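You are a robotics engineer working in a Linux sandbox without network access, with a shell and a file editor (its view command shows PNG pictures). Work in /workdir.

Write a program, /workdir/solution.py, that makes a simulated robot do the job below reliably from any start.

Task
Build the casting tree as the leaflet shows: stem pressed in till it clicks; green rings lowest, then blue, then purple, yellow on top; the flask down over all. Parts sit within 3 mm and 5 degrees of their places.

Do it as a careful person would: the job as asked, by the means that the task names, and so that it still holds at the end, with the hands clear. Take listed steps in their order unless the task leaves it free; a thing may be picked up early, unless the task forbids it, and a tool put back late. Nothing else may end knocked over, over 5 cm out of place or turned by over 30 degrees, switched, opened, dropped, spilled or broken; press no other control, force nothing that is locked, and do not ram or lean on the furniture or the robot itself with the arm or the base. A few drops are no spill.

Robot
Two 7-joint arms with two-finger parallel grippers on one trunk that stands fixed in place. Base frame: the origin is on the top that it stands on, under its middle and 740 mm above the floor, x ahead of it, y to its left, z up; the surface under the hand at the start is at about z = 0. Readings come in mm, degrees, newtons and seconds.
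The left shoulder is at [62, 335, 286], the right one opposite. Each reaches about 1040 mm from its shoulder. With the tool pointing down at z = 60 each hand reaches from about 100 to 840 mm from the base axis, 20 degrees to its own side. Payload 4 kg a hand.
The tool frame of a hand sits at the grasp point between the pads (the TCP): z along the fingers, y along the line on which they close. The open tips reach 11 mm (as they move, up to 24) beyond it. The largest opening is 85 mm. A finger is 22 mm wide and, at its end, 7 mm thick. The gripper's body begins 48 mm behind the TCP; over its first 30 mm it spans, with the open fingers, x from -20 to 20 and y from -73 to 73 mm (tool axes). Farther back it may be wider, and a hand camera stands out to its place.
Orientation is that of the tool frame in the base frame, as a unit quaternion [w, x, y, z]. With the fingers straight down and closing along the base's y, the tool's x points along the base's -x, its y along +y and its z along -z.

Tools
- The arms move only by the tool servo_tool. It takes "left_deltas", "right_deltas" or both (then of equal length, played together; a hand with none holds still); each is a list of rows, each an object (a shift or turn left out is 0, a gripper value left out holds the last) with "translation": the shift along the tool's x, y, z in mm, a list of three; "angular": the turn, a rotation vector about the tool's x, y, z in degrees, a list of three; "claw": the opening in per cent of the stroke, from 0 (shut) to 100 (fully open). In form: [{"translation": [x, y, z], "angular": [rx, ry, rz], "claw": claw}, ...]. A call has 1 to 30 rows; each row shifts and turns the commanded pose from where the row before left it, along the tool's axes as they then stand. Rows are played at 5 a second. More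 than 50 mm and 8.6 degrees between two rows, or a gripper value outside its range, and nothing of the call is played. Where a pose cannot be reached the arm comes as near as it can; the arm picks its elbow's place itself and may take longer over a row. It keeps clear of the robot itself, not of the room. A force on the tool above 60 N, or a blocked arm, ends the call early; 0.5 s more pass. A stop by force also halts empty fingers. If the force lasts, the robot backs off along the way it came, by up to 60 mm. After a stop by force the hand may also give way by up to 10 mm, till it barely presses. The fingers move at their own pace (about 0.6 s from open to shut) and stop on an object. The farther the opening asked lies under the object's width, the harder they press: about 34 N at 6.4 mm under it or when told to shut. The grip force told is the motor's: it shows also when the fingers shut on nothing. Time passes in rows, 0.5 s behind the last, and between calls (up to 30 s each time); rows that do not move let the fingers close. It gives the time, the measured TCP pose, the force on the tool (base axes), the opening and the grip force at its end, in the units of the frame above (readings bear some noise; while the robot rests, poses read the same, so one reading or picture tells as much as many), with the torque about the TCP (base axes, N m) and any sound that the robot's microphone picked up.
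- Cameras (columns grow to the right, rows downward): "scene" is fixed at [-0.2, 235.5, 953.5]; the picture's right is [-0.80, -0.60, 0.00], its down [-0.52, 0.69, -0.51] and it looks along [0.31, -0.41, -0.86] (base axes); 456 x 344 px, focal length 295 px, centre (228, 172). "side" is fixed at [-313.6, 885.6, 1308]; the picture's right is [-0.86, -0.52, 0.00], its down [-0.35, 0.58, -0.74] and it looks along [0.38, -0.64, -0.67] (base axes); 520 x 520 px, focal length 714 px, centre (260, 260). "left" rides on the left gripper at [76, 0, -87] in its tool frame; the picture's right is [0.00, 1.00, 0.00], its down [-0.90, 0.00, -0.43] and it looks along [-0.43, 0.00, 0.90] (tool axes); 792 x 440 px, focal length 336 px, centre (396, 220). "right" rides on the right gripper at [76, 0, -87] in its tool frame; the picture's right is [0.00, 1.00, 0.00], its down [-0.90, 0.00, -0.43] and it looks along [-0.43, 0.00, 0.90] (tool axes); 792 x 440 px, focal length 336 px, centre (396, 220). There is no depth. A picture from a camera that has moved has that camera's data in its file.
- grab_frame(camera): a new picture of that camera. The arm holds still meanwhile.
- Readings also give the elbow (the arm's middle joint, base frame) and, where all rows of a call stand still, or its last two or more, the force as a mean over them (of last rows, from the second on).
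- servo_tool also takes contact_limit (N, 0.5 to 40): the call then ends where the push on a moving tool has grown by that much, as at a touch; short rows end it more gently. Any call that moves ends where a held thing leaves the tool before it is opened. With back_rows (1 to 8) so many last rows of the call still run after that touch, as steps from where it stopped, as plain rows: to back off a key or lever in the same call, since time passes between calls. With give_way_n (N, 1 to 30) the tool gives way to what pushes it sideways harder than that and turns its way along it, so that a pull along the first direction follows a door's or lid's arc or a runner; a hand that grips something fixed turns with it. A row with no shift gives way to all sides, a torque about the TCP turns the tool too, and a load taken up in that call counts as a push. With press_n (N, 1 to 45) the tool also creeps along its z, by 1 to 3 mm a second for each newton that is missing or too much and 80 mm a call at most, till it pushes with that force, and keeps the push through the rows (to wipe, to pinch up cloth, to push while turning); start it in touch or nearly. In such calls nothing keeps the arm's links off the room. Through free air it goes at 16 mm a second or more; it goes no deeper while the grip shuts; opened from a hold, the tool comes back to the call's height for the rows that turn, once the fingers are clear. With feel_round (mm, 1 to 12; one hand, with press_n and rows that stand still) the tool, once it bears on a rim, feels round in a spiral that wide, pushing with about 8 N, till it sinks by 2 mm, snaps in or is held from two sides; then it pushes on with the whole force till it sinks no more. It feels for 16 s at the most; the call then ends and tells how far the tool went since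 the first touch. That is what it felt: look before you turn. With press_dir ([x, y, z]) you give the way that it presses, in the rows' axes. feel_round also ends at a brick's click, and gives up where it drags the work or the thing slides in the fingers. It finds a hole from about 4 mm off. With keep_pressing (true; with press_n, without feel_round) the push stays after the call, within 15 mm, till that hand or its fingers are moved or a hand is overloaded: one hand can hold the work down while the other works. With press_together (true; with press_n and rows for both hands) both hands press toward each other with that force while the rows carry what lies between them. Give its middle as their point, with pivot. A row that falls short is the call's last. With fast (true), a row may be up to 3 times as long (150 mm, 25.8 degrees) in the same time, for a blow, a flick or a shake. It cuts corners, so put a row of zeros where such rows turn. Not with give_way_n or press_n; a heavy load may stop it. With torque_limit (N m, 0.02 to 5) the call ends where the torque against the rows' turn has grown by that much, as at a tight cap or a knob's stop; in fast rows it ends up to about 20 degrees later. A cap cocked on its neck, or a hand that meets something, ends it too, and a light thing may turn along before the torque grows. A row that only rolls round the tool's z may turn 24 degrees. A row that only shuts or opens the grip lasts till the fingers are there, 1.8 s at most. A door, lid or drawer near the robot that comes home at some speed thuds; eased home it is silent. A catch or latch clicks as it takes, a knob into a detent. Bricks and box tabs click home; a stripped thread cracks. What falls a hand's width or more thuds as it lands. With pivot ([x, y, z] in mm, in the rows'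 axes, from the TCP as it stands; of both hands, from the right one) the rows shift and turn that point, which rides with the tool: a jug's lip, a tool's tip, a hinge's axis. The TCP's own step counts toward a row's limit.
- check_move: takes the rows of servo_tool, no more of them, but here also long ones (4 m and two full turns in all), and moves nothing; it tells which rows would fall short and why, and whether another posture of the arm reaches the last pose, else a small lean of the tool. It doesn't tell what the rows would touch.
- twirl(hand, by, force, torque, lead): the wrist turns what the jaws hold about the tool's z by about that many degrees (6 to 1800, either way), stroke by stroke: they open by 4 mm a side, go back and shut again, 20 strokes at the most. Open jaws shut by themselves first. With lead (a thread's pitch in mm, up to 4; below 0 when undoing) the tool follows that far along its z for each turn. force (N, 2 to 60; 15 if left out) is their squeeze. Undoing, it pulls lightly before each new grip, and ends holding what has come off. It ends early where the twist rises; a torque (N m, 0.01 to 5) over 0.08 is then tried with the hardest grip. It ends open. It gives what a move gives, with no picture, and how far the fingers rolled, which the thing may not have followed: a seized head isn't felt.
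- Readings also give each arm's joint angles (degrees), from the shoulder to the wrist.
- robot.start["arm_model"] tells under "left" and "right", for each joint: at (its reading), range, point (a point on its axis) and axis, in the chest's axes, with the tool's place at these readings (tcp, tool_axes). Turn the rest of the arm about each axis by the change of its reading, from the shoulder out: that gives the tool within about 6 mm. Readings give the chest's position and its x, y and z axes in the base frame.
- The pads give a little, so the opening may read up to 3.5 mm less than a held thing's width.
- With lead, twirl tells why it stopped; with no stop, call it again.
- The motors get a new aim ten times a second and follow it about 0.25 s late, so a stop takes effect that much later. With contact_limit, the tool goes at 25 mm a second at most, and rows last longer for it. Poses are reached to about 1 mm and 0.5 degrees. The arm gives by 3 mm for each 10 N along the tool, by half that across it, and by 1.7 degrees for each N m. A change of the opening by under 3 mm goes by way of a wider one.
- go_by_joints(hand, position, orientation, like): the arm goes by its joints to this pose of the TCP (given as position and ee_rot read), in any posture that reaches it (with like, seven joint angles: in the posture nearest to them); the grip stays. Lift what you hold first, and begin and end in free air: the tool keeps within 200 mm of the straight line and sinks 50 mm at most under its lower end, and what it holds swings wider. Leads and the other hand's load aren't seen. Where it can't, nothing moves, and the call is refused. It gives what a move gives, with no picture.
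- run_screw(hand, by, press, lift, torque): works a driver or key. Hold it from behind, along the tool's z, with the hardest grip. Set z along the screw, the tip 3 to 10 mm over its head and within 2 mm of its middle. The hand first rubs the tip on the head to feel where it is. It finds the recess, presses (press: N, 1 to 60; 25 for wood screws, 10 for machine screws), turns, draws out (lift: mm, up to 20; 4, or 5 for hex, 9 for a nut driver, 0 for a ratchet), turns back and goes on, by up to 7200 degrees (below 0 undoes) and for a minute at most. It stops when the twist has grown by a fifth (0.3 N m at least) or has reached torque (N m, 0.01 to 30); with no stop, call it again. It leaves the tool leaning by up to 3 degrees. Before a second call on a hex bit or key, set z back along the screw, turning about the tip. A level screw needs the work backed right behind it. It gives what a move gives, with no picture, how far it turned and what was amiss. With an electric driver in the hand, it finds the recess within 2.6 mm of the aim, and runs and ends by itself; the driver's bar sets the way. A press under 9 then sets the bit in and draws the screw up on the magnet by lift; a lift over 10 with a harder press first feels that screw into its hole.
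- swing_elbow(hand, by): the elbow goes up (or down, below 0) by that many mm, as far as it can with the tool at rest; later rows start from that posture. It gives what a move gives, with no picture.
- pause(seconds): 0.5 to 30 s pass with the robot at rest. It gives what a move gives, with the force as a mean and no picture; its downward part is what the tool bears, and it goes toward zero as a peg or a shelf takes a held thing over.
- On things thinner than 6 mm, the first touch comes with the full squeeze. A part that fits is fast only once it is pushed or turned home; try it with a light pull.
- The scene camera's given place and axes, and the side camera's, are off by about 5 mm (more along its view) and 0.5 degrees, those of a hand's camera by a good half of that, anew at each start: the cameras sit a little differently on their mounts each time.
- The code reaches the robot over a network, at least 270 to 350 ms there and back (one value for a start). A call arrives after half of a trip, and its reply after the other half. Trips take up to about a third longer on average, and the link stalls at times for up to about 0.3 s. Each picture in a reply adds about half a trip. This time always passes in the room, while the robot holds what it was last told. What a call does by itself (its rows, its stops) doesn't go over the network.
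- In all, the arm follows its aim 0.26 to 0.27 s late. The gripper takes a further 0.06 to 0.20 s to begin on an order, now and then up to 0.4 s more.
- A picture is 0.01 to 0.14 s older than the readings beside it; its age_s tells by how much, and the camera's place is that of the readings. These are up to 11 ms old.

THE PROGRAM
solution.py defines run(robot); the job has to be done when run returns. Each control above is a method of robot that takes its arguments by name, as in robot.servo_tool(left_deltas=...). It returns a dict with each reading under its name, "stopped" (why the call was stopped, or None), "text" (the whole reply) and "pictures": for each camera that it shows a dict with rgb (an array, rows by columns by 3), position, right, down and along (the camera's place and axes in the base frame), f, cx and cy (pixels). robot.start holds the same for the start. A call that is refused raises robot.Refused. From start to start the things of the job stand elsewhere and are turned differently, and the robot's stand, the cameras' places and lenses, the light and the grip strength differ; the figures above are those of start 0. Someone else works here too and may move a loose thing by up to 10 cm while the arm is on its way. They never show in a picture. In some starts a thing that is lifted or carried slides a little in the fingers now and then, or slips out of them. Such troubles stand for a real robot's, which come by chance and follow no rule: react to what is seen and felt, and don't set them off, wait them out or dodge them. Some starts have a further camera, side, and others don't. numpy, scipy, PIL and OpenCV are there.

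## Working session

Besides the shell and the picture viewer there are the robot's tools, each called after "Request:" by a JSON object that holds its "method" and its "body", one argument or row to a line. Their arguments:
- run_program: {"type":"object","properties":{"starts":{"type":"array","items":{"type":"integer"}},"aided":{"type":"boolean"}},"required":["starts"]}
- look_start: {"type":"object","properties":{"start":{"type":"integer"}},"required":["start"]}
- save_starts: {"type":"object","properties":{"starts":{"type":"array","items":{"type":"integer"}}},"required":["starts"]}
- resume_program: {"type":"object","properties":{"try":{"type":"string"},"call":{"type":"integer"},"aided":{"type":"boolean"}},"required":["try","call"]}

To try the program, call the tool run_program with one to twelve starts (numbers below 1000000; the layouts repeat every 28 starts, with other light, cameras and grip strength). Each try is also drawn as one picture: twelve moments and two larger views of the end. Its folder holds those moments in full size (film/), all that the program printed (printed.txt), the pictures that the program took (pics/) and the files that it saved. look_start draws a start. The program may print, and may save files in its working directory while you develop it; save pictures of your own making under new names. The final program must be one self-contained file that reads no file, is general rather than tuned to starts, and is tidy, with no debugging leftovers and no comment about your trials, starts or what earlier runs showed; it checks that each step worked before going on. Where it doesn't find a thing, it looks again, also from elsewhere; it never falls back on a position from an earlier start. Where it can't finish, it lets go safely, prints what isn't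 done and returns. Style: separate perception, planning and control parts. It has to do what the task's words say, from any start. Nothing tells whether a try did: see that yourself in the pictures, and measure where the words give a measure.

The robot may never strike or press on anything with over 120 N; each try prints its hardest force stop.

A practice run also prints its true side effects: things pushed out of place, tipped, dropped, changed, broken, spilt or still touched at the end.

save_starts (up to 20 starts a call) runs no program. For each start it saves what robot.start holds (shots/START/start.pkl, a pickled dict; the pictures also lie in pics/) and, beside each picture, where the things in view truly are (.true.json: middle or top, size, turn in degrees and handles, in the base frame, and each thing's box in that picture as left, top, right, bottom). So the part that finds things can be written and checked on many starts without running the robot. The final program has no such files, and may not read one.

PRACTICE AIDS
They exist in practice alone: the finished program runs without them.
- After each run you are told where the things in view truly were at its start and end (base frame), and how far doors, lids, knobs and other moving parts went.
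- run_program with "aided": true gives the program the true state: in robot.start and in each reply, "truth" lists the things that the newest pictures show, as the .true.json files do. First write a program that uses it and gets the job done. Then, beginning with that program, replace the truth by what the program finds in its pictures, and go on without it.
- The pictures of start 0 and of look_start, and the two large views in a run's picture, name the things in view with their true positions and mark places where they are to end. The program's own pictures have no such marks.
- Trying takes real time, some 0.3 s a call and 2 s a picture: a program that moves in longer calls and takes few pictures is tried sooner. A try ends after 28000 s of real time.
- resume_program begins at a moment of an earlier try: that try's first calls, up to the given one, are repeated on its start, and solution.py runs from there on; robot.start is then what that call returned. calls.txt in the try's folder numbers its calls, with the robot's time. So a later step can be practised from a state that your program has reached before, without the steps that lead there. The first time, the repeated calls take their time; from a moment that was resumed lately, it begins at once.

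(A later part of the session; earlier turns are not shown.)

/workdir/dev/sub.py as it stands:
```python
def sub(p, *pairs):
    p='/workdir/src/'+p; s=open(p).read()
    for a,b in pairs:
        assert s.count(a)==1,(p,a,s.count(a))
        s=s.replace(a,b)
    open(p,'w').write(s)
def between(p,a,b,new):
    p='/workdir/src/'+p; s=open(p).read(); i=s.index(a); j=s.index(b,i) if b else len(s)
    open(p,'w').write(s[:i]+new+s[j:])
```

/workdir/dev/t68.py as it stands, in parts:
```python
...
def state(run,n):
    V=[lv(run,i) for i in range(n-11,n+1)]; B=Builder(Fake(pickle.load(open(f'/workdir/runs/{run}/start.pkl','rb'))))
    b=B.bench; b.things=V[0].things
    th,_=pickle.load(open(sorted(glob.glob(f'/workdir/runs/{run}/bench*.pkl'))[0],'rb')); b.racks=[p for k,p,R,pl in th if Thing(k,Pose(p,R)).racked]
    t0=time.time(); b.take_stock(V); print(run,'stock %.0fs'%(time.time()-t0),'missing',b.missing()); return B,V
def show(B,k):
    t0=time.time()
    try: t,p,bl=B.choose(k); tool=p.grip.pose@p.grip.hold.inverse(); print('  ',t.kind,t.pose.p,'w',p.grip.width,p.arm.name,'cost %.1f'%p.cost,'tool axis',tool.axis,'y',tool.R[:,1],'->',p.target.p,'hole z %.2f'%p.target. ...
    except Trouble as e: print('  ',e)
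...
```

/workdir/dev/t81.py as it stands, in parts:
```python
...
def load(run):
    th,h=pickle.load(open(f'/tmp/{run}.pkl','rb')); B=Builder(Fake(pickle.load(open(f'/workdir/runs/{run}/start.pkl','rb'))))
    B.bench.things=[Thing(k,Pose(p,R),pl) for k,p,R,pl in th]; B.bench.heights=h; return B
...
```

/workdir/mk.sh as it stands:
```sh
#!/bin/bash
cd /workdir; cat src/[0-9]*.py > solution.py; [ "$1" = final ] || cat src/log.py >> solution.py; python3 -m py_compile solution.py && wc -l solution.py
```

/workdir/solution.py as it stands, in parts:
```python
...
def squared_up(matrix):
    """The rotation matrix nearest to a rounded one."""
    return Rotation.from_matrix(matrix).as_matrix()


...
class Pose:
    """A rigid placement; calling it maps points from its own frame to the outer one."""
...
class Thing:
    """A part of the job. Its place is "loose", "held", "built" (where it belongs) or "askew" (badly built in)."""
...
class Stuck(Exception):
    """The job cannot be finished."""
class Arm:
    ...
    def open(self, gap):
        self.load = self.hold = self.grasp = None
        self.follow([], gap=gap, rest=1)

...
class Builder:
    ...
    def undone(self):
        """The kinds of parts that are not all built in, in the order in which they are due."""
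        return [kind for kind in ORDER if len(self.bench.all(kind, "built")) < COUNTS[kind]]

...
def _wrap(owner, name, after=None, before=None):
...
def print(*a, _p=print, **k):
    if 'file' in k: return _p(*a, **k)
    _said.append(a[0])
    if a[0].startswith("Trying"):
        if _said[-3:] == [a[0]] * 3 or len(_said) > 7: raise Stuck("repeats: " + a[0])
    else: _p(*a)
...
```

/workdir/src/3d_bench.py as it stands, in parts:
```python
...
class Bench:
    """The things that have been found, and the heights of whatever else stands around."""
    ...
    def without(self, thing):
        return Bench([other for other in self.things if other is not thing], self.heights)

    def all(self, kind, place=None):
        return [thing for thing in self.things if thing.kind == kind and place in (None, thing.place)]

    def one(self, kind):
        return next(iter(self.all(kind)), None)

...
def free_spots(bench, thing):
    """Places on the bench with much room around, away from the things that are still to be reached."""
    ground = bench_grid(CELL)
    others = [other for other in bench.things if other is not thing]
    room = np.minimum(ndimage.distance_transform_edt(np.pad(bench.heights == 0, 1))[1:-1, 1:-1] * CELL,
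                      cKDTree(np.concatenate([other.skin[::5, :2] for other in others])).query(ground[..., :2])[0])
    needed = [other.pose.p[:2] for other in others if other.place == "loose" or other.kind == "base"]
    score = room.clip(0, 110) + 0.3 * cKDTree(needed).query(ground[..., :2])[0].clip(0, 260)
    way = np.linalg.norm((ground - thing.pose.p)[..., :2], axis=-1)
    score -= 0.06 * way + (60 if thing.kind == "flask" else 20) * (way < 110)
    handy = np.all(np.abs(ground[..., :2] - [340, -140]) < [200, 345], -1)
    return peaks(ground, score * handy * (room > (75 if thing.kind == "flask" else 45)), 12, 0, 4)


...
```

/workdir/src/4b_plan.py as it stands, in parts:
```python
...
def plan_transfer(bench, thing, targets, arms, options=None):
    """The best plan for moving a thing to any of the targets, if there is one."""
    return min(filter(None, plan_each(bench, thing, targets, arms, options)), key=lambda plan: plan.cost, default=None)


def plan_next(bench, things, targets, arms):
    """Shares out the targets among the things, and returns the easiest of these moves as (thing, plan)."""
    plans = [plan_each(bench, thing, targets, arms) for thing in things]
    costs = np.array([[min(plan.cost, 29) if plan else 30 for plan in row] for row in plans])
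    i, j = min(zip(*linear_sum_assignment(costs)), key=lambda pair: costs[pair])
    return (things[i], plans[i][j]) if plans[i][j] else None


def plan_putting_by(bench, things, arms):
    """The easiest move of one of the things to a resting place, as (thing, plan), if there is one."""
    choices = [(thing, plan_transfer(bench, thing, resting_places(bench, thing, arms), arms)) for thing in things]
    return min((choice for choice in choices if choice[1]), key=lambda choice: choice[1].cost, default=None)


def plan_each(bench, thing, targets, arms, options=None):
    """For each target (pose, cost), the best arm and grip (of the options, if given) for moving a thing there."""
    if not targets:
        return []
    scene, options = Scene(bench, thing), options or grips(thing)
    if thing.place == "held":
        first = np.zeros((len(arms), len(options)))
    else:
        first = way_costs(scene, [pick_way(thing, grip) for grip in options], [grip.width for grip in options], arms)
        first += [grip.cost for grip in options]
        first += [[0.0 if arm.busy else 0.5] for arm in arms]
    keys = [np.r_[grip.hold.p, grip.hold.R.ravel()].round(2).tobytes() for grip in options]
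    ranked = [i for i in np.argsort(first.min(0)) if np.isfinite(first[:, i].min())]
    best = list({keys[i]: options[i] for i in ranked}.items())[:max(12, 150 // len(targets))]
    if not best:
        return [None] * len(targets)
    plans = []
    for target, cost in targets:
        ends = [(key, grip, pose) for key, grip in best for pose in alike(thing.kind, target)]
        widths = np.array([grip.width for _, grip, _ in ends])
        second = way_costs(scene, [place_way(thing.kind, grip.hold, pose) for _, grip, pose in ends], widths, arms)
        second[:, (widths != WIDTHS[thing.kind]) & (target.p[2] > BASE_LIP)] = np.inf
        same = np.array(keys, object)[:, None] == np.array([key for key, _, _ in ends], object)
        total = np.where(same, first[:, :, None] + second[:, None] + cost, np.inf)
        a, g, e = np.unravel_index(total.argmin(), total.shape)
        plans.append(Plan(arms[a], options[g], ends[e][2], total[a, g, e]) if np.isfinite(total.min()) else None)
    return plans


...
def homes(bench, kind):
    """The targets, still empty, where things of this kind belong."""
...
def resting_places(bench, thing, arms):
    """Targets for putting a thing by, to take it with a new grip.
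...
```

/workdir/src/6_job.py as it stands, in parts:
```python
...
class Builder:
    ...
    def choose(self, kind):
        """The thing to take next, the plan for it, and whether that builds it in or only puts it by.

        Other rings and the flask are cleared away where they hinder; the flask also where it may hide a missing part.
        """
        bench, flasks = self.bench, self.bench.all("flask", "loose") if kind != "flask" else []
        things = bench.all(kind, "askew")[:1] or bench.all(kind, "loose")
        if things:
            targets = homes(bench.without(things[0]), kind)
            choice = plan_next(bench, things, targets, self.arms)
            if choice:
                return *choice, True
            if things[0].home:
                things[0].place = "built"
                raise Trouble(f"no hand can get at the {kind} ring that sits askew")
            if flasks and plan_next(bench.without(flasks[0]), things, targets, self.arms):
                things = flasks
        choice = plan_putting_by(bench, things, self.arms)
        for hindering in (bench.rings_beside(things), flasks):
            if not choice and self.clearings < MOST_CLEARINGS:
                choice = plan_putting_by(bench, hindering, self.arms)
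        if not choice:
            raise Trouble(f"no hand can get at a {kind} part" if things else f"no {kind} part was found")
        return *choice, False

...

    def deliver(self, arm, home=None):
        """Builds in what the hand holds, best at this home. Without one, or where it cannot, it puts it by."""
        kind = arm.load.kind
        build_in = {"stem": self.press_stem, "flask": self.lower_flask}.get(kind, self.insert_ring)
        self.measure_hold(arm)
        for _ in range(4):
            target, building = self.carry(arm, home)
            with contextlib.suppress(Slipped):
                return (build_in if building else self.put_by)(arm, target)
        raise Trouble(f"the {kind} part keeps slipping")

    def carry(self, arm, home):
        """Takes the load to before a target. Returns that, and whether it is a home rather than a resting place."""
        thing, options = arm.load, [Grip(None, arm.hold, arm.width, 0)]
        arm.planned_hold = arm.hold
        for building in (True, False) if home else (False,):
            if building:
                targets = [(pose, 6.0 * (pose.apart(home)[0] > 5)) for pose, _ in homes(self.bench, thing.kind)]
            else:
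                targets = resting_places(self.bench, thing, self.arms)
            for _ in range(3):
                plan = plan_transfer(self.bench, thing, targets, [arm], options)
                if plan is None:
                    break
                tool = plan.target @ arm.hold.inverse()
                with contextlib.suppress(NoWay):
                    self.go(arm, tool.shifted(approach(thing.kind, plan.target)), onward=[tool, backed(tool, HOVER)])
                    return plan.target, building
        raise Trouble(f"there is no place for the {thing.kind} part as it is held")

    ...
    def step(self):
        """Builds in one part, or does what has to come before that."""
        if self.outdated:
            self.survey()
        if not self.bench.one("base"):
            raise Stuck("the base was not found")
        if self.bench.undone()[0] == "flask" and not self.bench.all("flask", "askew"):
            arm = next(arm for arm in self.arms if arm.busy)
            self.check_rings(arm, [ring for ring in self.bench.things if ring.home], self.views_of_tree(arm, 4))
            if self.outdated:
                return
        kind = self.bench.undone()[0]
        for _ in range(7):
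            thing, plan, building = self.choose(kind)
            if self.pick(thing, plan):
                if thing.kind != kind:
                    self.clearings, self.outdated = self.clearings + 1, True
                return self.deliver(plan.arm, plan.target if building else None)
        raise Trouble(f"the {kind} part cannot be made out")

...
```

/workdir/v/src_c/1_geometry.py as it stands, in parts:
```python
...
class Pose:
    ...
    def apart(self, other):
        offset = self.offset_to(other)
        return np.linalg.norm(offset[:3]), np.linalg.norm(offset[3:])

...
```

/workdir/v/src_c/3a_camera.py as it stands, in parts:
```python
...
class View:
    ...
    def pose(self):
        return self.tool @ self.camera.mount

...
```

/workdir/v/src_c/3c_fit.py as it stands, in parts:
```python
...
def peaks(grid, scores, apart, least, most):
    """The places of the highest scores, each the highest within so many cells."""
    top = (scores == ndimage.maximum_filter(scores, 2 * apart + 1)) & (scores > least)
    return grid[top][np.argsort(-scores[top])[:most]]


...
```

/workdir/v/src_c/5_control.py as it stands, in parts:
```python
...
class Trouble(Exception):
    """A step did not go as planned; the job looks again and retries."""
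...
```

```bash
cd /workdir/dev; export OMP_NUM_THREADS=1 OPENBLAS_NUM_THREADS=1; cat > mkresume.py <<'E'
import sys,pickle,numpy as np
run,n,stop=sys.argv[1],int(sys.argv[2]),sys.argv[3]
d=pickle.load(open(f'/workdir/runs/{run}/v{n:03d}.pkl','rb')); st=pickle.load(open(f'/workdir/runs/{run}/start.pkl','rb'))
th=[(k,np.round(p,2).tolist(),np.round(R,6).tolist()) for k,p,R,pl in d['things'] if pl=='built']
print(f'''
_TH = {th!r}
_MODEL = {st['arm_model']!r}
_init0 = Builder.__init__
def _init1(b, robot):
    robot.start.setdefault('arm_model', _MODEL); _init0(b, robot)
    b.bench.things = [Thing(k, Pose(p, squared_up(R)), 'built') for k, p, R in _TH]
Builder.__init__ = _init1
def _stop(b):
    if b.bench.undone()[0] == {stop!r}: raise Stuck('dev stop')
_wrap(Builder, 'step', before=_stop)
''')
E
python3 - <<'E'
import pickle,glob
for f in sorted(glob.glob('/workdir/runs/025_start146/v04*.pkl')): d=pickle.load(open(f,'rb')); print(f[-8:],[k for k,p,R,pl in d['things'] if pl=='built'])
E
cd ..; ./mk.sh; python3 dev/mkresume.py 025_start146 47 purple >> solution.py; python3 -m py_compile solution.py; tail -c 600 solution.py
```

```text
v040.pkl ['base', 'stem', 'green', 'green']
v041.pkl ['base', 'stem', 'green', 'green']
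v042.pkl ['base', 'stem', 'green', 'green']
v043.pkl ['base', 'stem', 'green', 'green']
v044.pkl ['base', 'stem', 'green', 'green']
v045.pkl ['base', 'stem', 'green', 'green', 'green']
v046.pkl ['base', 'stem', 'green', 'green', 'green']
v047.pkl ['base', 'stem', 'green', 'green', 'green']
v048.pkl ['base', 'stem', 'green', 'green', 'green']
v049.pkl ['base', 'stem', 'green', 'green', 'green']
2068 solution.py
0.7853, -0.5837, 0.2061], [-0.5965, 0.8026, 0.0001], [-0.0002, -0.0003, 1.0]], 'slides': [False, False, False, False, False, False, False], 'tcp': [427.0, -170.5, 28.3], 'tool_axes': [[-1.0, -0.0002, -0.0002], [-0.0002, 1.0, 0.0003], [0.0002, 0.0003, -1.0]]}}
_init0 = Builder.__init__
def _init1(b, robot):
    robot.start.setdefault('arm_model', _MODEL); _init0(b, robot)
    b.bench.things = [Thing(k, Pose(p, squared_up(R)), 'built') for k, p, R in _TH]
Builder.__init__ = _init1
def _stop(b):
    if b.bench.undone()[0] == 'purple': raise Stuck('dev stop')
_wrap(Builder, 'step', before=_stop)
```

Request:
{"method": "resume_program", "body": {
  "try": "025_start146",
  "call": 348,
  "aided": true
}}

```text
start 146: the program ran to its end; ended at 3055 s after 1422 calls; force stops 0; side effects: none; picture: runs/026_start146/film.png
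truly, at the start (base frame, mm): signet ring pattern middle [187.0, 189.0, 26.0], turned -64.0 degrees; signet ring pattern middle [200.0, 150.0, 26.0], turned -76.0 degrees; signet ring pattern middle [214.0, 110.0, 26.0], turned -68.0 degrees; signet ring pattern middle [227.0, 70.0, 26.0], turned -80.0 degrees; plain band pattern middle [230.0, 204.0, 25.0], turned -64.0 degrees; plain band pattern middle [244.0, 164.0, 25.0], turned -76.0 degrees; plain band pattern middle [257.0, 125.0, 25.0], turned -68.0 degrees; plain band pattern middle [271.0, 85.0, 25.0], turned -80.0 degrees; claw ring pattern middle [290.0, -213.0, 26.0], turned -104.0 degrees; claw ring pattern middle [274.0, -252.0, 26.0], turned -116.0 degrees; claw ring pattern middle [259.0, -292.0, 26.0], turned -108.0 degrees; claw ring pattern middle [244.0, -331.0, 26.0], turned -120.0 degrees; crest ring pattern middle [359.0, 37.0, 7.0], turned -28.0 degrees; casting flask middle [433.0, -306.0, 76.0], turned -95.0 degrees; wax stem middle [507.0, 179.0, 58.0], turned 84.0 degrees; casting tree leaflet middle [616.0, -74.0, 133.0], turned -86.0 degrees
truly, at the end (base frame, mm): signet ring pattern middle [158.0, -102.0, 4.0], turned -7.0 degrees; signet ring pattern middle [332.0, -67.0, 86.0], turned -46.0 degrees; signet ring pattern middle [332.0, -33.0, 86.0], turned 45.0 degrees; signet ring pattern middle [367.0, -33.0, 86.0], turned 134.0 degrees; plain band pattern middle [230.0, 204.0, 25.0], turned -64.0 degrees; plain band pattern middle [244.0, 164.0, 25.0], turned -76.0 degrees; plain band pattern middle [258.0, 124.0, 25.0], turned -68.0 degrees; plain band pattern middle [535.0, 187.0, 4.0], turned -180.0 degrees; claw ring pattern middle [290.0, -213.0, 26.0], turned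 -104.0 degrees; claw ring pattern middle [274.0, -252.0, 26.0], turned -116.0 degrees; claw ring pattern middle [259.0, -292.0, 26.0], turned -108.0 degrees; claw ring pattern middle [244.0, -331.0, 26.0], turned -120.0 degrees; crest ring pattern middle [359.0, 37.0, 7.0], turned -28.0 degrees; casting flask middle [460.0, -370.0, 76.0], turned -92.0 degrees; wax stem middle [349.0, -50.0, 96.0], turned 180.0 degrees; green case middle [359.0, -555.0, 13.0], turned -87.0 degrees
Not finished, as dev time cap. Still to be built in: green, blue, purple, yellow, flask.
```

```bash
cd /workdir/runs; grep -v "creep\|elbow \[.*s \[\|  at " 026_start146/log.txt | cut -c1-190 | sed 's/STOCK missing \(\[[^]]*\]\).*(.green., \(\[[^]]*\]\).*/STOCK \1 green \2/' | head -75
```

```text
[ 644.6   406] CAL [ 1.56  0.94  3.71 -0.1  -0.1   0.27] [158.16 136.47 105.31]
[ 691.6   436] CAL [ 2.12 -1.63 -4.15 -0.08 -0.18  0.09] [161.88 141.25 108.68]
[ 691.6   462] STOCK [] green [252.0, 107.0, 29.0]
[ 691.6   473] CHOOSE blue [271.  85.  35.] left cost 26.6 hold [-4.   0.  18.5] ax[-0.38 -0.   -0.93] yaw90.0 to [535. 200.  15.] False
[ 733.9   501]  locate 13 blue ('q0.89', [0.4, -0.3, -0.1], np.float64(0.8), 'TRUE d[ 0.3 -0.1  0.2] yaw-80 tilt0 (mine 0.4)')
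[ 755.7   519]  shut 22.8 [0.1 0.1 0.1]
[ 759.0   525]  held 14 q0.95 gap22.8 d [-0.  -0.   0.4] [-0.4 -0.   0.1] TRUE d[-0.4 -0.3 -0.3] yaw-80 tilt0 (mine 0.5)
[ 778.9   554]  held 15 q0.95 gap22.8 d [-0.2 -0.   0.7] [-0.3  0.2  0.3] TRUE d[-0.4 -0.3 -0.5] yaw180 tilt70 (mine 70.0)
[ 785.8   561]    reply touch None [534.6 210.4  26.2] [-0.3 -0.7  0.6]
[ 797.6   575]  locate 17 blue ('q0.90', [-0.0, -0.1, -0.2], np.float64(0.2), 'TRUE d[-0.  -0.3 -0.7] yaw-180 tilt90 (mine 89.9)')
[ 888.0   683] STOCK [] green [252.0, 106.0, 26.0]
[ 888.0   689] CHOOSE green [252. 106.  26.] right cost 24.8 hold [-29.6  -0.   14.4] ax[-0.98 -0.   -0.18] yaw-6.2 to [145. -60.  21.] False
[ 930.6   721]  locate 30 green ('q0.97', [0.1, -0.2, 0.1], np.float64(1.4), 'TRUE d[ 0.1  0.4 -0.6] yaw119 tilt95 (mine 94.5)')
[ 947.9   736]  shut 4.2 [0.4 0.1 0.2]
[ 951.5   742]  held 31 q0.79 gap4.2 d [-0.1 -0.  -0.2] [ 0.1 -1.5 -0.1] TRUE d[-0.5  1.  -1.1] yaw117 tilt95 (mine 92.8)
[ 969.8   768]  held 32 q0.81 gap4.2 d [-1.7 -0.  -0.4] [-0.3 22.2 -1.2] TRUE d[1.6 2.7 2.1] yaw-3 tilt87 (mine 104.4)
[ 969.8   768] TROUBLE the green part has slipped in the fingers
[ 985.6   791]  held 33 q0.80 gap4.2 d [ 0.1 -0.1 -0. ] [-0.2 -2.   0.2] TRUE d[1.7 2.7 1. ] yaw15 tilt107 (mine 123.9)
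[1001.3   807]  locate 35 green ('q0.70', [-0.0, -0.0, -0.2], np.float64(0.3), 'TRUE d[ 0.3  0.3 -0.3] yaw-7 tilt85 (mine 85.5)')
[1001.3   809] CHOOSE flask [ 433. -306.  152.] right cost 1.4 hold [  0.  -49.5  -4. ] ax[ 0. -0. -1.] yaw90.0 to [ 510. -385.  152.] False
[1020.0   825]  locate 36 flask ('q0.80', [0.3, 0.1, 0.4], np.float64(0.1), 'TRUE d[0.7 0.3 0.2] yaw-95 tilt0 (mine 0.1)')
[1036.6   838]  shut 3.7 [-0.6  0.1  0.4]
[1040.1   844]  held 37 q0.87 gap3.7 d [-0.2  0.5  0.7] [-0.8 -0.2  0. ] TRUE d[0.4 0.7 0.3] yaw-95 tilt1 (mine 0.9)
[1056.4   864]  held 38 q0.82 gap3.7 d [-0.2  0.5  0.7] [-0.7 -0.2  0. ] TRUE d[ 0.  -0.   0.1] yaw70 tilt0 (mine 0.2)
[1066.0   876]    reply touch None [ 467.9 -367.5  148.8] [ 0.3 -0.4 -2.6]
[1075.9   887]  locate 39 flask ('q0.78', [0.3, -0.0, 0.2], np.float64(0.4), 'TRUE d[-0.6  0.4  0.5] yaw70 tilt0 (mine 0.2)')
[1164.7   987] STOCK [] green [160.0, -93.0, 4.0]
[1164.7   989] CHOOSE flask [ 516. -379.  152.] right cost 1.9 hold [ 0.  49.5 -4. ] ax[ 0. -0. -1.] yaw90.0 to [ 405. -385.  152.] False
[1208.1  1012]  locate 52 flask ('q0.88', [0.5, -0.3, 0.3], np.float64(0.2), 'TRUE d[ 0.4  0.5 -0. ] yaw70 tilt0 (mine 0.2)')
[1223.2  1021]  shut 3.7 [-0.2 -0.3  0.3]
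[1228.0  1027]  held 53 q0.90 gap3.7 d [ 0.1 -0.6  0.6] [ 0.7  0.3 -0. ] TRUE d[ 0.  -0.3 -0.3] yaw70 tilt1 (mine 0.9)
[1237.3  1038]  held 54 q0.88 gap3.7 d [ 0.1 -0.6  0.6] [ 0.7  0.3 -0. ] TRUE d[ 0.3  0.7 -0.4] yaw85 tilt0 (mine 0.1)
[1245.6  1048]    reply touch None [ 446.3 -258.2  148.6] [-0.5 -0.2 -2.6]
[1252.9  1055]  locate 55 flask ('q0.88', [-0.1, 0.3, 0.3], np.float64(0.1), 'TRUE d[ 0.2 -0.2  0.1] yaw85 tilt0 (mine 0.2)')
[1341.5  1161] STOCK [] green [160.0, -93.0, 4.0]
[1341.5  1162] CHOOSE flask [ 434. -305.  152.] right cost 1.9 hold [  0.  -49.5  -4. ] ax[ 0. -0. -1.] yaw90.0 to [ 535. -400.  152.] False
[1387.0  1194]  locate 68 flask ('q0.82', [0.2, 0.1, 0.2], np.float64(0.2), 'TRUE d[0.  0.1 0.2] yaw85 tilt0 (mine 0.2)')
[1402.1  1206]  shut 3.8 [-0.4  0.1  0.2]
[1407.1  1214]  held 69 q0.88 gap3.8 d [-0.8  0.5  0.8] [-0.8 -0.1  0. ] TRUE d[0.7 0.3 0.1] yaw86 tilt1 (mine 0.9)
[1422.1  1234]  held 70 q0.78 gap3.8 d [-0.8  0.5  0.8] [-0.7 -0.1  0. ] TRUE d[-0.6  0.2  0.7] yaw-124 tilt0 (mine 0.1)
[1430.6  1244]    reply touch None [ 492.5 -375.6  148.6] [ 0.8  0.1 -3. ]
[1442.0  1255]  locate 71 flask ('q0.77', [0.2, 0.5, 0.2], np.float64(0.2), 'TRUE d[-1.   0.5  0.5] yaw-124 tilt0 (mine 0.2)')
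[1529.8  1349] STOCK [] green [160.0, -93.0, 4.0]
[1529.8  1350] CHOOSE flask [ 537. -399.  152.] right cost 1.9 hold [ 0.  49.5 -4. ] ax[ 0. -0. -1.] yaw90.0 to [ 440. -345.  152.] False
[1571.1  1376]  locate 84 flask ('q0.79', [0.1, -0.0, 0.4], np.float64(0.1), 'TRUE d[-0.1  0.7  0. ] yaw-124 tilt0 (mine 0.1)')
[1587.9  1386]  shut 3.8 [0.2 0.  0.5]
[1591.5  1391]  held 85 q0.90 gap3.8 d [-0.2 -0.5  0.7] [0.7 0.4 0. ] TRUE d[ 0.8  0.4 -0.1] yaw-124 tilt1 (mine 0.8)
[1600.5  1401]  held 86 q0.90 gap3.8 d [-0.2 -0.4  0.8] [0.7 0.4 0. ] TRUE d[ 1.  -0.1 -0.4] yaw-139 tilt0 (mine 0.2)
[1608.9  1409]    reply touch None [ 452.6 -298.2  147.8] [-0.2 -0.7 -3. ]
[1617.5  1416]  locate 87 flask ('q0.89', [-0.0, -0.0, 0.1], np.float64(0.3), 'TRUE d[0.1 0.4 0.1] yaw-139 tilt0 (mine 0.2)')
[1704.8  1508] STOCK [] green [160.0, -93.0, 4.0]
[1704.8  1509] CHOOSE flask [ 440. -346.  152.] right cost 1.9 hold [  0.  -49.5  -4. ] ax[ 0. -0. -1.] yaw90.0 to [ 445. -235.  152.] False
[1753.0  1541]  locate 100 flask ('q0.81', [0.3, 0.1, 0.1], np.float64(0.2), 'TRUE d[-0.1  0.8  0.1] yaw-139 tilt0 (mine 0.2)')
[1768.3  1552]  shut 3.8 [-0.1 -0.5  0.2]
[1771.8  1558]  held 101 q0.90 gap3.8 d [1.1 0.4 0.9] [-0.6  0.4 -0. ] TRUE d[-0.   0.7 -0.2] yaw-141 tilt1 (mine 0.6)
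[1780.6  1569]  held 102 q0.86 gap3.8 d [1.1 0.4 0.9] [-0.6  0.4 -0. ] TRUE d[ 0.6 -0.  -0.1] yaw144 tilt0 (mine 0.2)
[1788.9  1577]    reply touch None [ 457.1 -281.4  147.9] [ 0.2  0.5 -2.7]
[1797.5  1585]  locate 103 flask ('q0.85', [0.3, 0.3, 0.2], np.float64(0.2), 'TRUE d[0.9 0.7 0.3] yaw144 tilt0 (mine 0.2)')
[1886.8  1681] STOCK [] green [160.0, -93.0, 4.0]
[1886.8  1682] CHOOSE flask [ 445. -233.  152.] right cost 1.9 hold [ 0.  49.5 -4. ] ax[ 0. -0. -1.] yaw90.0 to [ 465. -370.  152.] False
[1926.2  1709]  locate 116 flask ('q0.88', [0.2, -0.6, 0.6], np.float64(0.1), 'TRUE d[0.5 0.3 0.1] yaw144 tilt0 (mine 0.1)')
[1942.9  1720]  shut 4.1 [-0.2 -0.4  0.4]
[1946.4  1726]  held 117 q0.93 gap4.1 d [-0.4 -0.4  0.2] [0.5 0.  0. ] TRUE d[0.3 0.  0.3] yaw143 tilt1 (mine 0.9)
[1957.0  1738]  held 118 q0.79 gap4.1 d [-0.9  0.6  1. ] [ 0.8  0.1 -0. ] TRUE d[-0.1  0.2 -1.1] yaw-126 tilt0 (mine 0.6)
[1966.8  1749]    reply touch None [ 453.7 -320.2  147.7] [ 0.3 -0.8 -3.2]
[1975.4  1757]  locate 119 flask ('q0.83', [0.0, 0.5, 0.4], np.float64(0.1), 'TRUE d[ 0.6  0.8 -0.1] yaw-127 tilt0 (mine 0.1)')
[2062.6  1858] STOCK [] green [160.0, -93.0, 4.0]
[2062.6  1860] CHOOSE flask [ 465. -368.  152.] right cost 1.9 hold [  0.  -49.5  -4. ] ax[ 0. -0. -1.] yaw90.0 to [ 440. -260.  152.] False
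[2117.2  1895]  locate 132 flask ('q0.81', [0.4, 0.0, 0.1], np.float64(0.2), 'TRUE d[0.4 1.  0.2] yaw-127 tilt0 (mine 0.2)')
[2135.6  1907]  shut 3.8 [-0.4 -0.   0. ]
[2139.1  1913]  held 133 q0.94 gap3.8 d [0.1 0.4 0.5] [-0.6 -0.1  0. ] TRUE d[ 0.5  0.  -0.4] yaw-127 tilt1 (mine 0.6)
[2149.1  1922]  held 134 q0.88 gap3.8 d [0.1 0.2 0.7] [-0.7 -0.2  0. ] TRUE d[-0.2 -0.3  0.2] yaw158 tilt0 (mine 0.0)
[2157.5  1927]    reply touch None [ 453.2 -307.4  149.3] [-0.4  0.7 -3.1]
[2164.7  1932]  locate 135 flask ('q0.91', [0.2, -0.2, 0.4], np.float64(0.2), 'TRUE d[0.5 0.1 0.2] yaw158 tilt0 (mine 0.2)')
[2253.9  1990] STOCK [] green [160.0, -93.0, 4.0]
```

```bash
cd /workdir/dev; export OMP_NUM_THREADS=1 OPENBLAS_NUM_THREADS=1; sed -n '/^def peaks/,/^def /p' ../src/3c_fit.py; python3 - <<'E'
from sub import *
sub('4b_plan.py',
('''def plan_each(bench''','''def plan_clearing(bench, flask, things, targets, arms):
    """A move of the flask to where it no longer keeps the things from their targets, as (flask, plan), if any."""
    def helps(*poses):
        after = Bench(bench.without(flask).things + [Thing("flask", pose) for pose in poses], bench.heights)
        return plan_next(after, things, targets, arms)

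    places = [(pose, cost) for pose, cost in resting_places(bench, flask, arms) if helps(pose)] if helps() else []
    plan = plan_transfer(bench, flask, places, arms)
    return (flask, plan) if plan else None


def plan_each(bench'''))
sub('3d_bench.py',
('''    return peaks(ground, score * handy * (room > (75 if thing.kind == "flask" else 45)), 12, 0, 4)
''','''    least_room, spacing, count = (75, 24, 7) if thing.kind == "flask" else (45, 12, 4)
    return peaks(ground, score * handy * (room > least_room), spacing, 0, count)
'''))
between('6_job.py','''        things = bench.all(kind, "askew")[:1]''','''        for hindering in''','''        things, choice = bench.all(kind, "askew")[:1] or bench.all(kind, "loose"), None
        if things:
            targets = homes(bench.without(things[0]), kind)
            choice = plan_next(bench, things, targets, self.arms)
            if choice:
                return *choice, True
            if things[0].home:
                things[0].place = "built"
                raise Trouble(f"no hand can get at the {kind} ring that sits askew")
            choice = flasks and plan_clearing(bench, flasks[0], things, targets, self.arms)
            choice = choice or plan_putting_by(bench, things, self.arms)
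''')
sub('6_job.py',
('''    def deliver(self, arm, home=None):
        """Builds in what the hand holds, best at this home. Without one, or where it cannot, it puts it by."""
''','''    def deliver(self, arm, planned=None, to_build=False):
        """Builds in what the hand holds, or else puts it by; best at the planned target."""
'''),
('self.carry(arm, home)','self.carry(arm, planned, to_build)'),
('def carry(self, arm, home):','def carry(self, arm, planned, to_build):'),
('''        for building in (True, False) if home else (False,):
            if building:
                targets = [(pose, 6.0 * (pose.apart(home)[0] > 5)) for pose, _ in homes(self.bench, thing.kind)]
            else:
                targets = resting_places(self.bench, thing, self.arms)
''','''        for building in (True, False) if to_build else (False,):
            targets = homes(self.bench, thing.kind) if building else resting_places(self.bench, thing, self.arms)
            if planned and building == to_build:
                targets.append((planned, -6.0))
'''),
('self.deliver(plan.arm, plan.target if building else None)','self.deliver(plan.arm, plan.target, building)'))
E
sed -n '/def choose/,/def pick/p' ../src/6_job.py; cat > t86.py <<'E'
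from t68 import *
ns=[int(f[-7:-4]) for f in sorted(glob.glob('/workdir/runs/026_start146/bench*.pkl'))]; print(ns)
B,V=state('026_start146',ns[2]); print(np.array(free_spots(B.bench,B.bench.one('flask')))); show(B,'green')
E
python3 t86.py; python3 dry.py 7 2 18 23
```

```text
def peaks(grid, scores, apart, least, most):
    """The places of the highest scores, each the highest within so many cells."""
    top = (scores == ndimage.maximum_filter(scores, 2 * apart + 1)) & (scores > least)
    return grid[top][np.argsort(-scores[top])[:most]]


def tumbled(kind, place, views, reach):
    def choose(self, kind):
        """The thing to take next, the plan for it, and whether that builds it in or only puts it by.

        Other rings and the flask are cleared away where they hinder; the flask also where it may hide a missing part.
        """
        bench, flasks = self.bench, self.bench.all("flask", "loose") if kind != "flask" else []
        things, choice = bench.all(kind, "askew")[:1] or bench.all(kind, "loose"), None
        if things:
            targets = homes(bench.without(things[0]), kind)
            choice = plan_next(bench, things, targets, self.arms)
            if choice:
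                return *choice, True
            if things[0].home:
                things[0].place = "built"
                raise Trouble(f"no hand can get at the {kind} ring that sits askew")
            choice = flasks and plan_clearing(bench, flasks[0], things, targets, self.arms)
            choice = choice or plan_putting_by(bench, things, self.arms)
        for hindering in (bench.rings_beside(things), flasks):
            if not choice and self.clearings < MOST_CLEARINGS:
                choice = plan_putting_by(bench, hindering, self.arms)
        if not choice:
            raise Trouble(f"no hand can get at a {kind} part" if things else f"no {kind} part was found")
        return *choice, False

    def pick(self, thing, plan):
[12, 29, 51, 67, 83, 99, 115, 131, 147, 163, 179, 195, 211]
026_start146 stock 24s missing []
[[ 405. -385.    0.]
 [ 155. -220.    0.]
 [ 155. -405.    0.]
 [ 345.  200.    0.]
 [ 145.    0.    0.]]
   flask [ 515.72 -379.25  151.7 ] w 3.7 right cost 1.4 tool axis [ 0.  0. -1.] y [-0.5  -0.87 -0.  ] -> [ 405. -385.  152.] hole z 0.00 False 4s
7 sl1 gl5 gl5 gr6 gr4 br5 br5 bl5 bl4 pr5 pl6 pl6 pl6 yr6 fr2 short 8 sim 1215 cpu 26
2 sl2 gl5 gr5 gr5 gl4 bl5 bl5 br5 br3 pr4 pr4 pr5 pr3 yr6 fr2 short 0 sim 1165 cpu 23
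18 sl2 gl5 gl6 gl6 gl4 bl5 bl5 br5 br3 pr4 pr5 pr5 pl4 yl18* yl6 fr2 short 0 sim 1255 cpu 32
23 sl2 gl5 gl6 gr7 gr5 br5 bl6 bl6 bl4 pl4 pr4 pr5 pr2 yr9 fr2 short 0 sim 1204 cpu 25
```

```bash
cd /workdir; cat src/3b_calib.py src/3c_fit.py
```

```text
# ======================================================================================
# Perception: outlines, and the calibration of a camera
# ======================================================================================

def outline(shape, pose, view, spacing=1.5):
    """Points on the shape's outline (in its own frame), with their outward directions in the picture."""
    pixels = view.project(pose(shape.corners))
    low = pixels.min(0).clip(-50, 900) - 4
    pixels = pixels - low
    size = (pixels.max(0).clip(4, 1000) + 4).astype(int) * 3
    ends = np.cumsum([len(piece) for piece in shape.pieces])
    parts = np.split(pixels, ends[:-1])
    filled = paint(np.zeros(size[::-1], np.uint8), [3 * part for part in parts])
    hulls = [cv2.convexHull(part.astype(np.float32), returnPoints=False)[:, 0] + end - len(part)
             for part, end in zip(parts, ends)]
    a, b = np.concatenate(hulls), np.concatenate([np.roll(hull, -1) for hull in hulls])
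    along = pixels[b] - pixels[a]
    lengths = np.linalg.norm(along, axis=1).clip(1e-6)
    run = np.r_[0, np.cumsum(lengths)]
    marks = np.arange(spacing / 2, run[-1], spacing)
    side = np.searchsorted(run, marks) - 1
    share = ((marks - run[side]) / lengths[side])[:, None]
    normals = along[side, ::-1] * [1, -1] / lengths[side, None]
    points = shape.corners[a[side]] * (1 - share) + shape.corners[b[side]] * share
    beyond = (view.project(pose(points)) - low)[:, None] + normals[:, None] * np.array([[0.6], [1.5], [2.5]])
    outer = sample(filled, np.round(3 * beyond)).max(1) == 0
    return points[outer], normals[outer]


def find_edges(view, tint, pixels, normals, reach):
    """Where the tint falls off along each normal (without a tint: where the colour changes), and if clearly."""
    steps = np.arange(-reach - 2, reach + 2.01, 0.5)
    profile = sample(view.image if tint is None else tint, pixels[:, None] + normals[:, None] * steps[:, None])
    profile = np.log(profile + 15) if tint is None else profile
    fall = np.lib.stride_tricks.sliding_window_view(profile, 9, axis=1) @ np.sign(4 - np.arange(9)) / 4
    if tint is None:
        fall = np.tanh(4 * np.linalg.norm(fall, axis=-1)) * 0.6
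    best = np.argmax(fall - 0.15 * np.abs(steps[4:-4]) / reach, 1)
    offsets = steps[4:-4][best]
    for _ in range(2):
        across = offsets[:, None] + np.arange(-1.75, 1.76, 0.25)
        colours = sample(view.image, pixels[:, None] + normals[:, None] * across[..., None])
        colours -= colours[:, -1:].copy()
        contrast = np.linalg.norm(colours[:, 0], axis=1)
        inner = np.einsum("ijk,ik->ij", colours, colours[:, 0]) / contrast.clip(1)[:, None] ** 2
        offsets = offsets + np.clip((inner[:, 1:-1].sum(1) + 0.5) * 0.25 - 1.75, -1, 1)
    clear = (fall[np.arange(len(best)), best] > 0.35) & (contrast > 10)
    return pixels + normals * offsets[:, None], clear


def settle(errors, change, slack, softness, trusted=True):
    """One round of robust least squares. Slack is the plausible size of each unknown."""
    error = errors(change)
    J = np.array([errors(change + step) - error for step in 0.01 * np.eye(len(change))]).T / 0.01
    for _ in range(6):
        weights = trusted / (1 + (error / softness) ** 2)
        information = (J.T * weights) @ J + np.diag(slack ** -2.0)
        step = -np.linalg.solve(information, J.T @ (weights * error) + change / slack ** 2)
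        change, error = change + step, error + J @ step
    return change, error, np.sqrt(np.diag(np.linalg.inv(information)))


def match_views(views):
    """Pairs of pixels that show the same spot in two views, as (view, pixels, view, pixels)."""
    sift, features, pairs = cv2.SIFT_create(1500, contrastThreshold=0.015, enable_precise_upscale=True), [], []
    for view in views:
        mask = cv2.erode(view.unhidden, np.ones((15, 15))).astype(np.uint8)
        spots, marks = sift.detectAndCompute(cv2.cvtColor(view.rgb, cv2.COLOR_RGB2GRAY), mask)
        if len(spots) > 20:
            features.append((view, np.array([spot.pt for spot in spots]), marks))
    for (a, spots_a, marks_a), (b, spots_b, marks_b) in itertools.combinations(features, 2):
        good = [m for m, other in cv2.BFMatcher().knnMatch(marks_a, marks_b, k=2) if m.distance < 0.72 * other.distance]
        if len(good) > 5:
            pair = a, spots_a[[m.queryIdx for m in good]], b, spots_b[[m.trainIdx for m in good]]
            miss, points, sine = cross_rays(*pair)
            keep = (np.abs(miss) < 7) & (sine > 0.08) & (np.abs(points[:, 2] - 130) < 155)
            if keep.sum() > 5:
                pairs.append((a, pair[1][keep], b, pair[3][keep]))
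    return pairs


def cross_rays(a, pixels_a, b, pixels_b):
    """By how many pixels the rays miss each other, where they come nearest, and the sine between them."""
    rays_a, rays_b, base = a.rays(pixels_a), b.rays(pixels_b), b.pose.p - a.pose.p
    normals = np.cross(rays_a, rays_b)
    sine = np.linalg.norm(normals, axis=-1).clip(1e-6)
    reach = (np.cross(base, rays_b) * normals).sum(-1) / sine ** 2
    points = a.pose.p + rays_a * reach[..., None]
    distance = np.hypot(reach, np.linalg.norm(points - b.pose.p, axis=-1))
    return normals @ base / sine * a.focal / distance, points, sine


def pad_edges(view, reach):
    """Points of the open pads (base frame), their normals in the picture, and where they are seen."""
    points, normals = outline(pad_shape(view.gap), view.tool, view)
    keep = ((np.abs(points[:, 1]) < view.gap / 2 + 1) & (points[:, 2] > -22)) | (points[:, 2] > 3)
    points, normals = view.tool(points[keep]), normals[keep]
    found, clear = find_edges(view, view.darkness, view.project(points), normals, reach)
    return view, points[clear], normals[clear], found[clear]


def calibrate(views):
    """Learns a camera's mount from how its views fit together and show the pads, and the bench's colour."""
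    camera, pairs, change = views[0].camera, match_views(views), np.zeros(6)

    def errors(change):
        camera.mount = CAMERA_MOUNT.nudged(change)
        misses = [cross_rays(*pair)[0] * min(1, (25 / len(pair[1])) ** 0.5) * 1.5 for pair in pairs]
        edges = [((view.project(points) - found) * normals).sum(1) * 0.5 for view, points, normals, found in pads]
        return np.concatenate(misses + edges + [np.zeros(1)])

    for reach, softness in ((0, 2.0), (0, 0.6), (12, 0.8), (6, 0.6), (3, 0.4), (1.5, 0.4)):
        pads = [pad_edges(view, reach) for view in views if reach]
        change = settle(errors, change, np.array([6, 6, 6, 0.6, 0.6, 0.6]), softness)[0]
        camera.mount = CAMERA_MOUNT.nudged(change)
    grid = np.stack(np.meshgrid(np.arange(60, 520, 8), np.arange(-450, 250, 8), 0.0), -1).reshape(-1, 3)
    colours = np.concatenate([sample(view.image, view.project(grid[view.shows(grid)])) for view in views])
    warm = (colours[:, 0] > 1.25 * colours[:, 2]) & (colours[:, 0] > 40) & (colours[:, 0] < 250)
    camera.wood = np.median(colours[warm], 0)
    for view in views:
        view.maps.clear()
        vars(view).pop("unhidden", None)


# ======================================================================================
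# Perception: poses of known shapes
# ======================================================================================

Fit = namedtuple("Fit", "pose quality doubt")


def best_first(fits):
    return sorted(fits, key=lambda found: -found.quality)


def moved(pose, change, axes):
    """The pose shifted along and turned about the given axes, through its own origin."""
    return Pose(pose.p + axes @ change[:3], turn(axes @ change[3:]) @ pose.R)


def facing(views, point, most=6):
    """The nearest views that show the point."""
    return sorted((view for view in views if view.shows(point)), key=lambda view: view.distance(point))[:most]


def search(kind, guesses, views, spread, axes=np.eye(3)):
    """The pose near one of the guesses at which the shape lies on its own colour and covers it best."""
    rng, shape, windows = np.random.default_rng(0), SHAPES[kind], []
    skin = shape.skin[rng.permutation(len(shape.skin))[:120]]
    p, R = np.array([pose.p for pose in guesses]), np.array([pose.R for pose in guesses])
    middle = (p + R @ shape.middle).mean(0)
    for view in views:
        scale = view.focal / view.distance(middle)
        half = int(scale * (1.3 * shape.radius + 2 * max(spread[:3]))) + 2
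        corner = np.round(view.project(middle)) - half
        tint = sample(view.tint(kind), np.mgrid[:2 * half, :2 * half].T + corner)
        spots = np.argwhere(tint.T > 0.5).astype(np.float32)
        windows.append((view, scale, corner, tint, spots[rng.permutation(len(spots))[:50]]))
    for share in (1, 0.7, 0.5, 0.35, 0.25, 0.15, 0.1):
        parents = np.resize(np.arange(len(p)), max(200, 8 * len(p)))
        changes = rng.normal(size=(len(parents), 6)) * spread * share
        changes[:len(p)] = 0
        p, R = p[parents] + changes[:, :3] @ axes.T, turn(changes[:, 3:] @ axes.T) @ R[parents]
        points, score = skin @ R.transpose(0, 2, 1) + p[:, None], np.zeros(len(p))
        for view, scale, corner, tint, spots in windows:
            pixels = (view.project(points) - corner).astype(np.float32)
            blur = np.clip(0.4 * share * max(spread[:3]) * scale, 0.7, 12)
            score += sample(cv2.GaussianBlur(tint, (0, 0), blur), pixels).mean(1)
            if len(spots) > 5:
                squares = ((pixels ** 2).sum(2)[..., None] - 2 * pixels @ spots.T).min(1) + (spots ** 2).sum(1)
                score += np.exp(-squares / (0.16 * shape.radius * scale) ** 2).mean(1)
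        best = np.argsort(-score)[:int(25 * share) + 3]
        p, R = p[best], R[best]
    return Pose(p[0], R[0])


def outline_edges(kind, pose, view, reach):
    """The outline's points that the view shows, their normals, where their edges are, and which are clear."""
    points, normals = outline(SHAPES[kind], pose, view)
    shown = view.shows(pose(points))
    points, normals = points[shown], normals[shown]
    tint = None if kind == "flask" else view.tint(kind)
    edges = (points, normals, *find_edges(view, tint, view.project(pose(points)), normals, reach))
    if kind != "flask":
        return edges
    body = points[:, 2] < -10
    return [np.concatenate([side[body], rim]) for side, rim in zip(edges, rim_edges(pose, view, reach))]


def rim_edges(pose, view, reach):
    """The same for the flask's upper rim: from afar a thin bright line, from close by the end of the dark inside."""
    close = view.distance(pose.p) < 190
    points = circle(MOUTH_RADIUS if close else RIM_RADIUS, 0, 240)
    pixels = view.project(pose(points))
    normals = unit(view.project(pose(points * 1.01)) - pixels)
    along = unit(np.roll(pixels, -1, 0) - np.roll(pixels, 1, 0))
    normals = unit(normals - along * (normals * along).sum(1, keepdims=True))
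    steps = np.arange(-reach - 5, reach + 5.01, 0.25)
    profile = np.log(sample(view.image, pixels[:, None] + normals[:, None] * steps[:, None]).mean(-1) + 10)
    half = np.clip(view.focal / np.linalg.norm(pose(points) - view.pose.p, axis=1), 1, 2.5)[:, None, None]

    def brightness(offset, width):
        weights = np.exp(-((steps - steps[20:-20, None] - offset) / width) ** 2)
        return (weights * profile[:, None]).sum(-1) / weights.sum(-1)

    if close:
        rise, inside = brightness(0.7, 0.7) - brightness(-0.7, 0.7), brightness(-3, 1.5)
        score = np.tanh(5 * rise) - 2 * (inside - inside.min(1, keepdims=True))
        score[rise < ndimage.maximum_filter1d(rise, 7, axis=1)] = -1
    else:
        score = 10 * (brightness(0, half) - np.maximum(brightness(-2 * half, half), brightness(2 * half, half)))
    found = pixels + normals * steps[20:-20][score.argmax(1), None]
    shown = view.shows(pose(points))
    return points[shown], normals[shown], found[shown], score.max(1)[shown] > 0.4


def fit(kind, pose, views, slack, axes=np.eye(3), start=None, reaches=(4, 2.5, 1.5, 1.5)):
    """Fits the shape's outline to the views. Slack is how far it may plausibly be off the given pose.

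    Quality is the share of the outline that is confirmed; doubt is the spread left in the six numbers.
    """
    change, slack = np.zeros(7), np.r_[slack, 0.3] + 1e-4
    if start is not None:
        change[:6] = np.r_[(start.p - pose.p) @ axes, turn_vector(start.R @ pose.R.T) @ axes]

    def errors(change):
        at = moved(pose, change[:6], axes)
        return np.concatenate([((view.project(at(points)) - found) * normals).sum(1) + change[6]
                               for view, (points, normals, found, _) in zip(views, edges)])

    for reach in reaches:
        edges = [outline_edges(kind, moved(pose, change[:6], axes), view, reach) for view in views]
        clear = np.concatenate([edge[3] for edge in edges] + [np.zeros(0, bool)])
        if clear.sum() < 12:
            return Fit(pose, 0.0, slack[:6])
        change, error, doubt = settle(errors, change, slack, 0.25 * reach, clear)
    return Fit(moved(pose, change[:6], axes), float(np.mean(clear & (np.abs(error) < 0.8))), doubt[:6])


# ======================================================================================
# Perception: finding the things on the bench
# ======================================================================================

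RESTING = np.array([1, 1, 0.05, 0.002, 0.002, 1.0])
CELL, CEILING = 5.0, 275.0


def bench_grid(cell, z=0.0):
    xs, ys = np.meshgrid(*[np.arange(low, high, cell) for low, high in BENCH.T], indexing="ij")
    return np.stack([xs, ys, np.full_like(xs, z)], -1)


def sweep(kind, views, z, pattern, cell=2.5):
    """Scores for a level pattern (a function of the radius) at height z, all over the bench."""
    grid = bench_grid(cell, z)
    radii = np.hypot(*np.mgrid[-36:37, -36:37]) * cell
    kernel = pattern(radii).astype(np.float32)
    kernel = np.where(kernel > 0, kernel / kernel[kernel > 0].sum(), kernel / max(-kernel[kernel < 0].sum(), 1e-6))
    total, count = 0, 1.0
    for view in views:
        pixels = view.project(grid)
        shown = sample(view.unhidden, pixels)
        weight = cv2.filter2D(shown, -1, kernel.clip(0)) ** 4
        total = total + weight * np.sqrt(cv2.filter2D(sample(view.tint(kind), pixels) * shown, -1, kernel).clip(0))
        count = count + weight
    return grid, total / count


def peaks(grid, scores, apart, least, most):
    """The places of the highest scores, each the highest within so many cells."""
    top = (scores == ndimage.maximum_filter(scores, 2 * apart + 1)) & (scores > least)
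    return grid[top][np.argsort(-scores[top])[:most]]


def tumbled(kind, place, views, reach):
    """The best fit of a thing that has its middle near a place and is turned in any way.

    The bulk of a thing misleads the search, so where that has been found, each way of its axis gets its own try.
    So free a fit also suits what is no part at all, and its quality counts for less.
    """
    def attempt(turns, middle, spread):
        start = search(kind, [Pose(middle - R @ shape.middle, R) for R in turns], views, spread)
        found = fit(kind, start, views, spread)
        return found._replace(quality=(found.quality - 0.14) * (found.pose(shape.skin)[:, 2].min() > -6))

    shape = SHAPES[kind]
    ways = [[turn(UP * yaw) @ turn(EAST * tilt) @ turn(UP * roll) for roll in range(0, 180, 20)]
            for tilt, step in ((90, 40), (125, 45), (60, 60), (160, 120)) for yaw in range(0, 360, step)]
    start = search(kind, [Pose(place, R) for way in ways for R in way], views, np.repeat([reach, 12], 3))
    bulk = fit(kind, start, views, np.repeat([reach, 12], 3))
    fits = [bulk._replace(quality=0.0)]
    for way in sorted(ways, key=lambda way: -way[0][:, 2] @ bulk.pose.axis) if bulk.quality > 0.27 else ():
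        fits.append(attempt(way, bulk.pose(shape.middle), np.repeat([reach / 2, 10], 3)))
        if fits[-1].quality > 0.63:
            break
    return best_first(fits)[0]


def ring_at(kind, place, views, reach=4.0):
    """The best fit of a ring near a place: upright in a rack, lying flat, or as it has come to rest after a fall."""
    tilt, height = LYING[kind]
    level = min((0, RACK_TOP, BASE_FLOOR), key=lambda z: abs(z + height - place[2]))
    flat = [spun(yaw, np.r_[place[:2], level + height]) @ Pose(R=turn(EAST * tilt)) for yaw in range(0, 360, 20)]
    upright = [spun(yaw, np.r_[place[:2], RACKED_HEIGHT]) for yaw in range(0, 180, 20)]
    spread, fits = np.array([reach, reach, 0.4, 0.45, 0.45, 12]), []
    for guesses in (upright, flat) if place[2] > RACK_TOP + 10 else (flat,):
        start = search(kind, guesses, views, spread * [1, 1, 0.5, 0.5, 0.5, 1])
        fits.append(fit(kind, start, views, spread, reaches=(2.5, 1.5, 1.5)))
        if fits[-1].quality > 0.6:
            return fits[-1]
    return best_first(fits + [tumbled(kind, place, views, reach)])[0]


def find_rings(kind, views, most):
    """Fits of the rings of one colour, the best first."""
    sweeps = [sweep(kind, views, z, lambda r: (r < 14) * 1.0 - (np.abs(r - 21) < 3)) for z in (4, 19, RACKED_HEIGHT)]
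    grids, scores = map(np.array, zip(*sweeps))
    level = scores.argmax(0)[None]
    grid = np.take_along_axis(grids, level[..., None], 0)[0]
    places = peaks(grid, scores.max(0), 7, 0.12, most + 3)
    fits = [ring_at(kind, place, facing(views, place)) for place in places]
    kept = []
    for found in best_first(fits):
        if all(np.linalg.norm(found.pose.p - other.pose.p) > 12 for other in kept):
            kept.append(found)
    return kept


def stem_at(place, views):
    """The best fit of the stem near a place: standing on its foot, lying if the place is low, or propped."""
    if place[2] > 40:
        spread = np.array([5, 5, 0.3, 0.2, 0.2, 10])
        guesses = [spun(yaw, np.r_[place[:2], -STEM_FOOT]) for yaw in range(0, 90, 15)]
    else:
        spread = np.array([7, 7, 4, 6, 6, 6])
        guesses = [spun(yaw, place) @ Pose(R=turn(EAST * tilt)) @ spun(roll, -SHAPES["stem"].middle)
                   for yaw in range(0, 360, 15) for tilt, roll in ((81, 0), (90, 22), (90, 45), (90, 68))]
    found = fit("stem", search("stem", guesses, views, spread), views, spread)
    return found if found.quality > 0.55 else best_first([found, tumbled("stem", place, views, 12)])[0]


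def find_stem(views):
    sweeps, fits = [sweep("stem", views, z, lambda r: (r < 14) * 1.0) for z in (60, 19)], []
    for place in np.concatenate([peaks(grid, scores, 12, 0.2, 3) for grid, scores in sweeps]):
        fits.append(stem_at(place, facing(views, place)))
        if fits[-1].quality > 0.65:
            break
    return best_first(fits)


def find_base(views):
    fits = []
    for place in peaks(*sweep("base", views, 40, lambda r: (r < 55) * 1.0 - (np.abs(r - 76) < 8)), 20, 0.3, 3):
        near = facing(views, place)
        first = fit("base", Pose(place * [1, 1, 0]), near, RESTING * 10, reaches=(10, 5, 2)).pose
        tabs = np.concatenate([box((-8, 8), (y, y + 6), (4, 4)) for y in (-66, 60)])
        darkness = [sum(sample(1 - view.tint("wood"), view.project(spun(yaw, first.p)(tabs))).sum() for view in near)
                    for yaw in range(0, 180, 3)]
        fits.append(fit("base", spun(3 * np.argmax(darkness), first.p), near, RESTING * 5))
    return best_first(fits)


def find_flask(views):
    pattern = lambda r: (np.abs(r - FLASK_RADIUS) < 2) * 1.0 - (np.abs(np.abs(r - FLASK_RADIUS) - 7) < 2)
    fits = [fit("flask", Pose(place), facing(views, place), RESTING * [5, 5, 5, 5, 5, 0])
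            for place in peaks(*sweep("flask", views, FLASK_HEIGHT, pattern), 10, 0.1, 3)]
    return best_first(fits)


FINDERS = {"base": find_base, "stem": find_stem, "flask": find_flask}


def carve(views):
    """Heights under which unknown things may stand: what lies before visible bench is free."""
    ground = bench_grid(CELL).astype(np.float32)
    heights = np.full(ground.shape[:2], CEILING)
    for view in views:
        bench = np.maximum.reduce([view.tint(kind) for kind in ("wood", "yellow")]) > 0.5
        bench = cv2.erode((bench * view.unhidden).astype(np.float32), np.ones((4, 4)))
        for z in np.arange(0, min(CEILING, view.pose.p[2] - 40), 6.0):
            open_ = heights > z
            heights[open_] = np.where(sample(bench, view.project(ground[open_] + UP * z)) > 0.9, z, heights[open_])
    return heights
```

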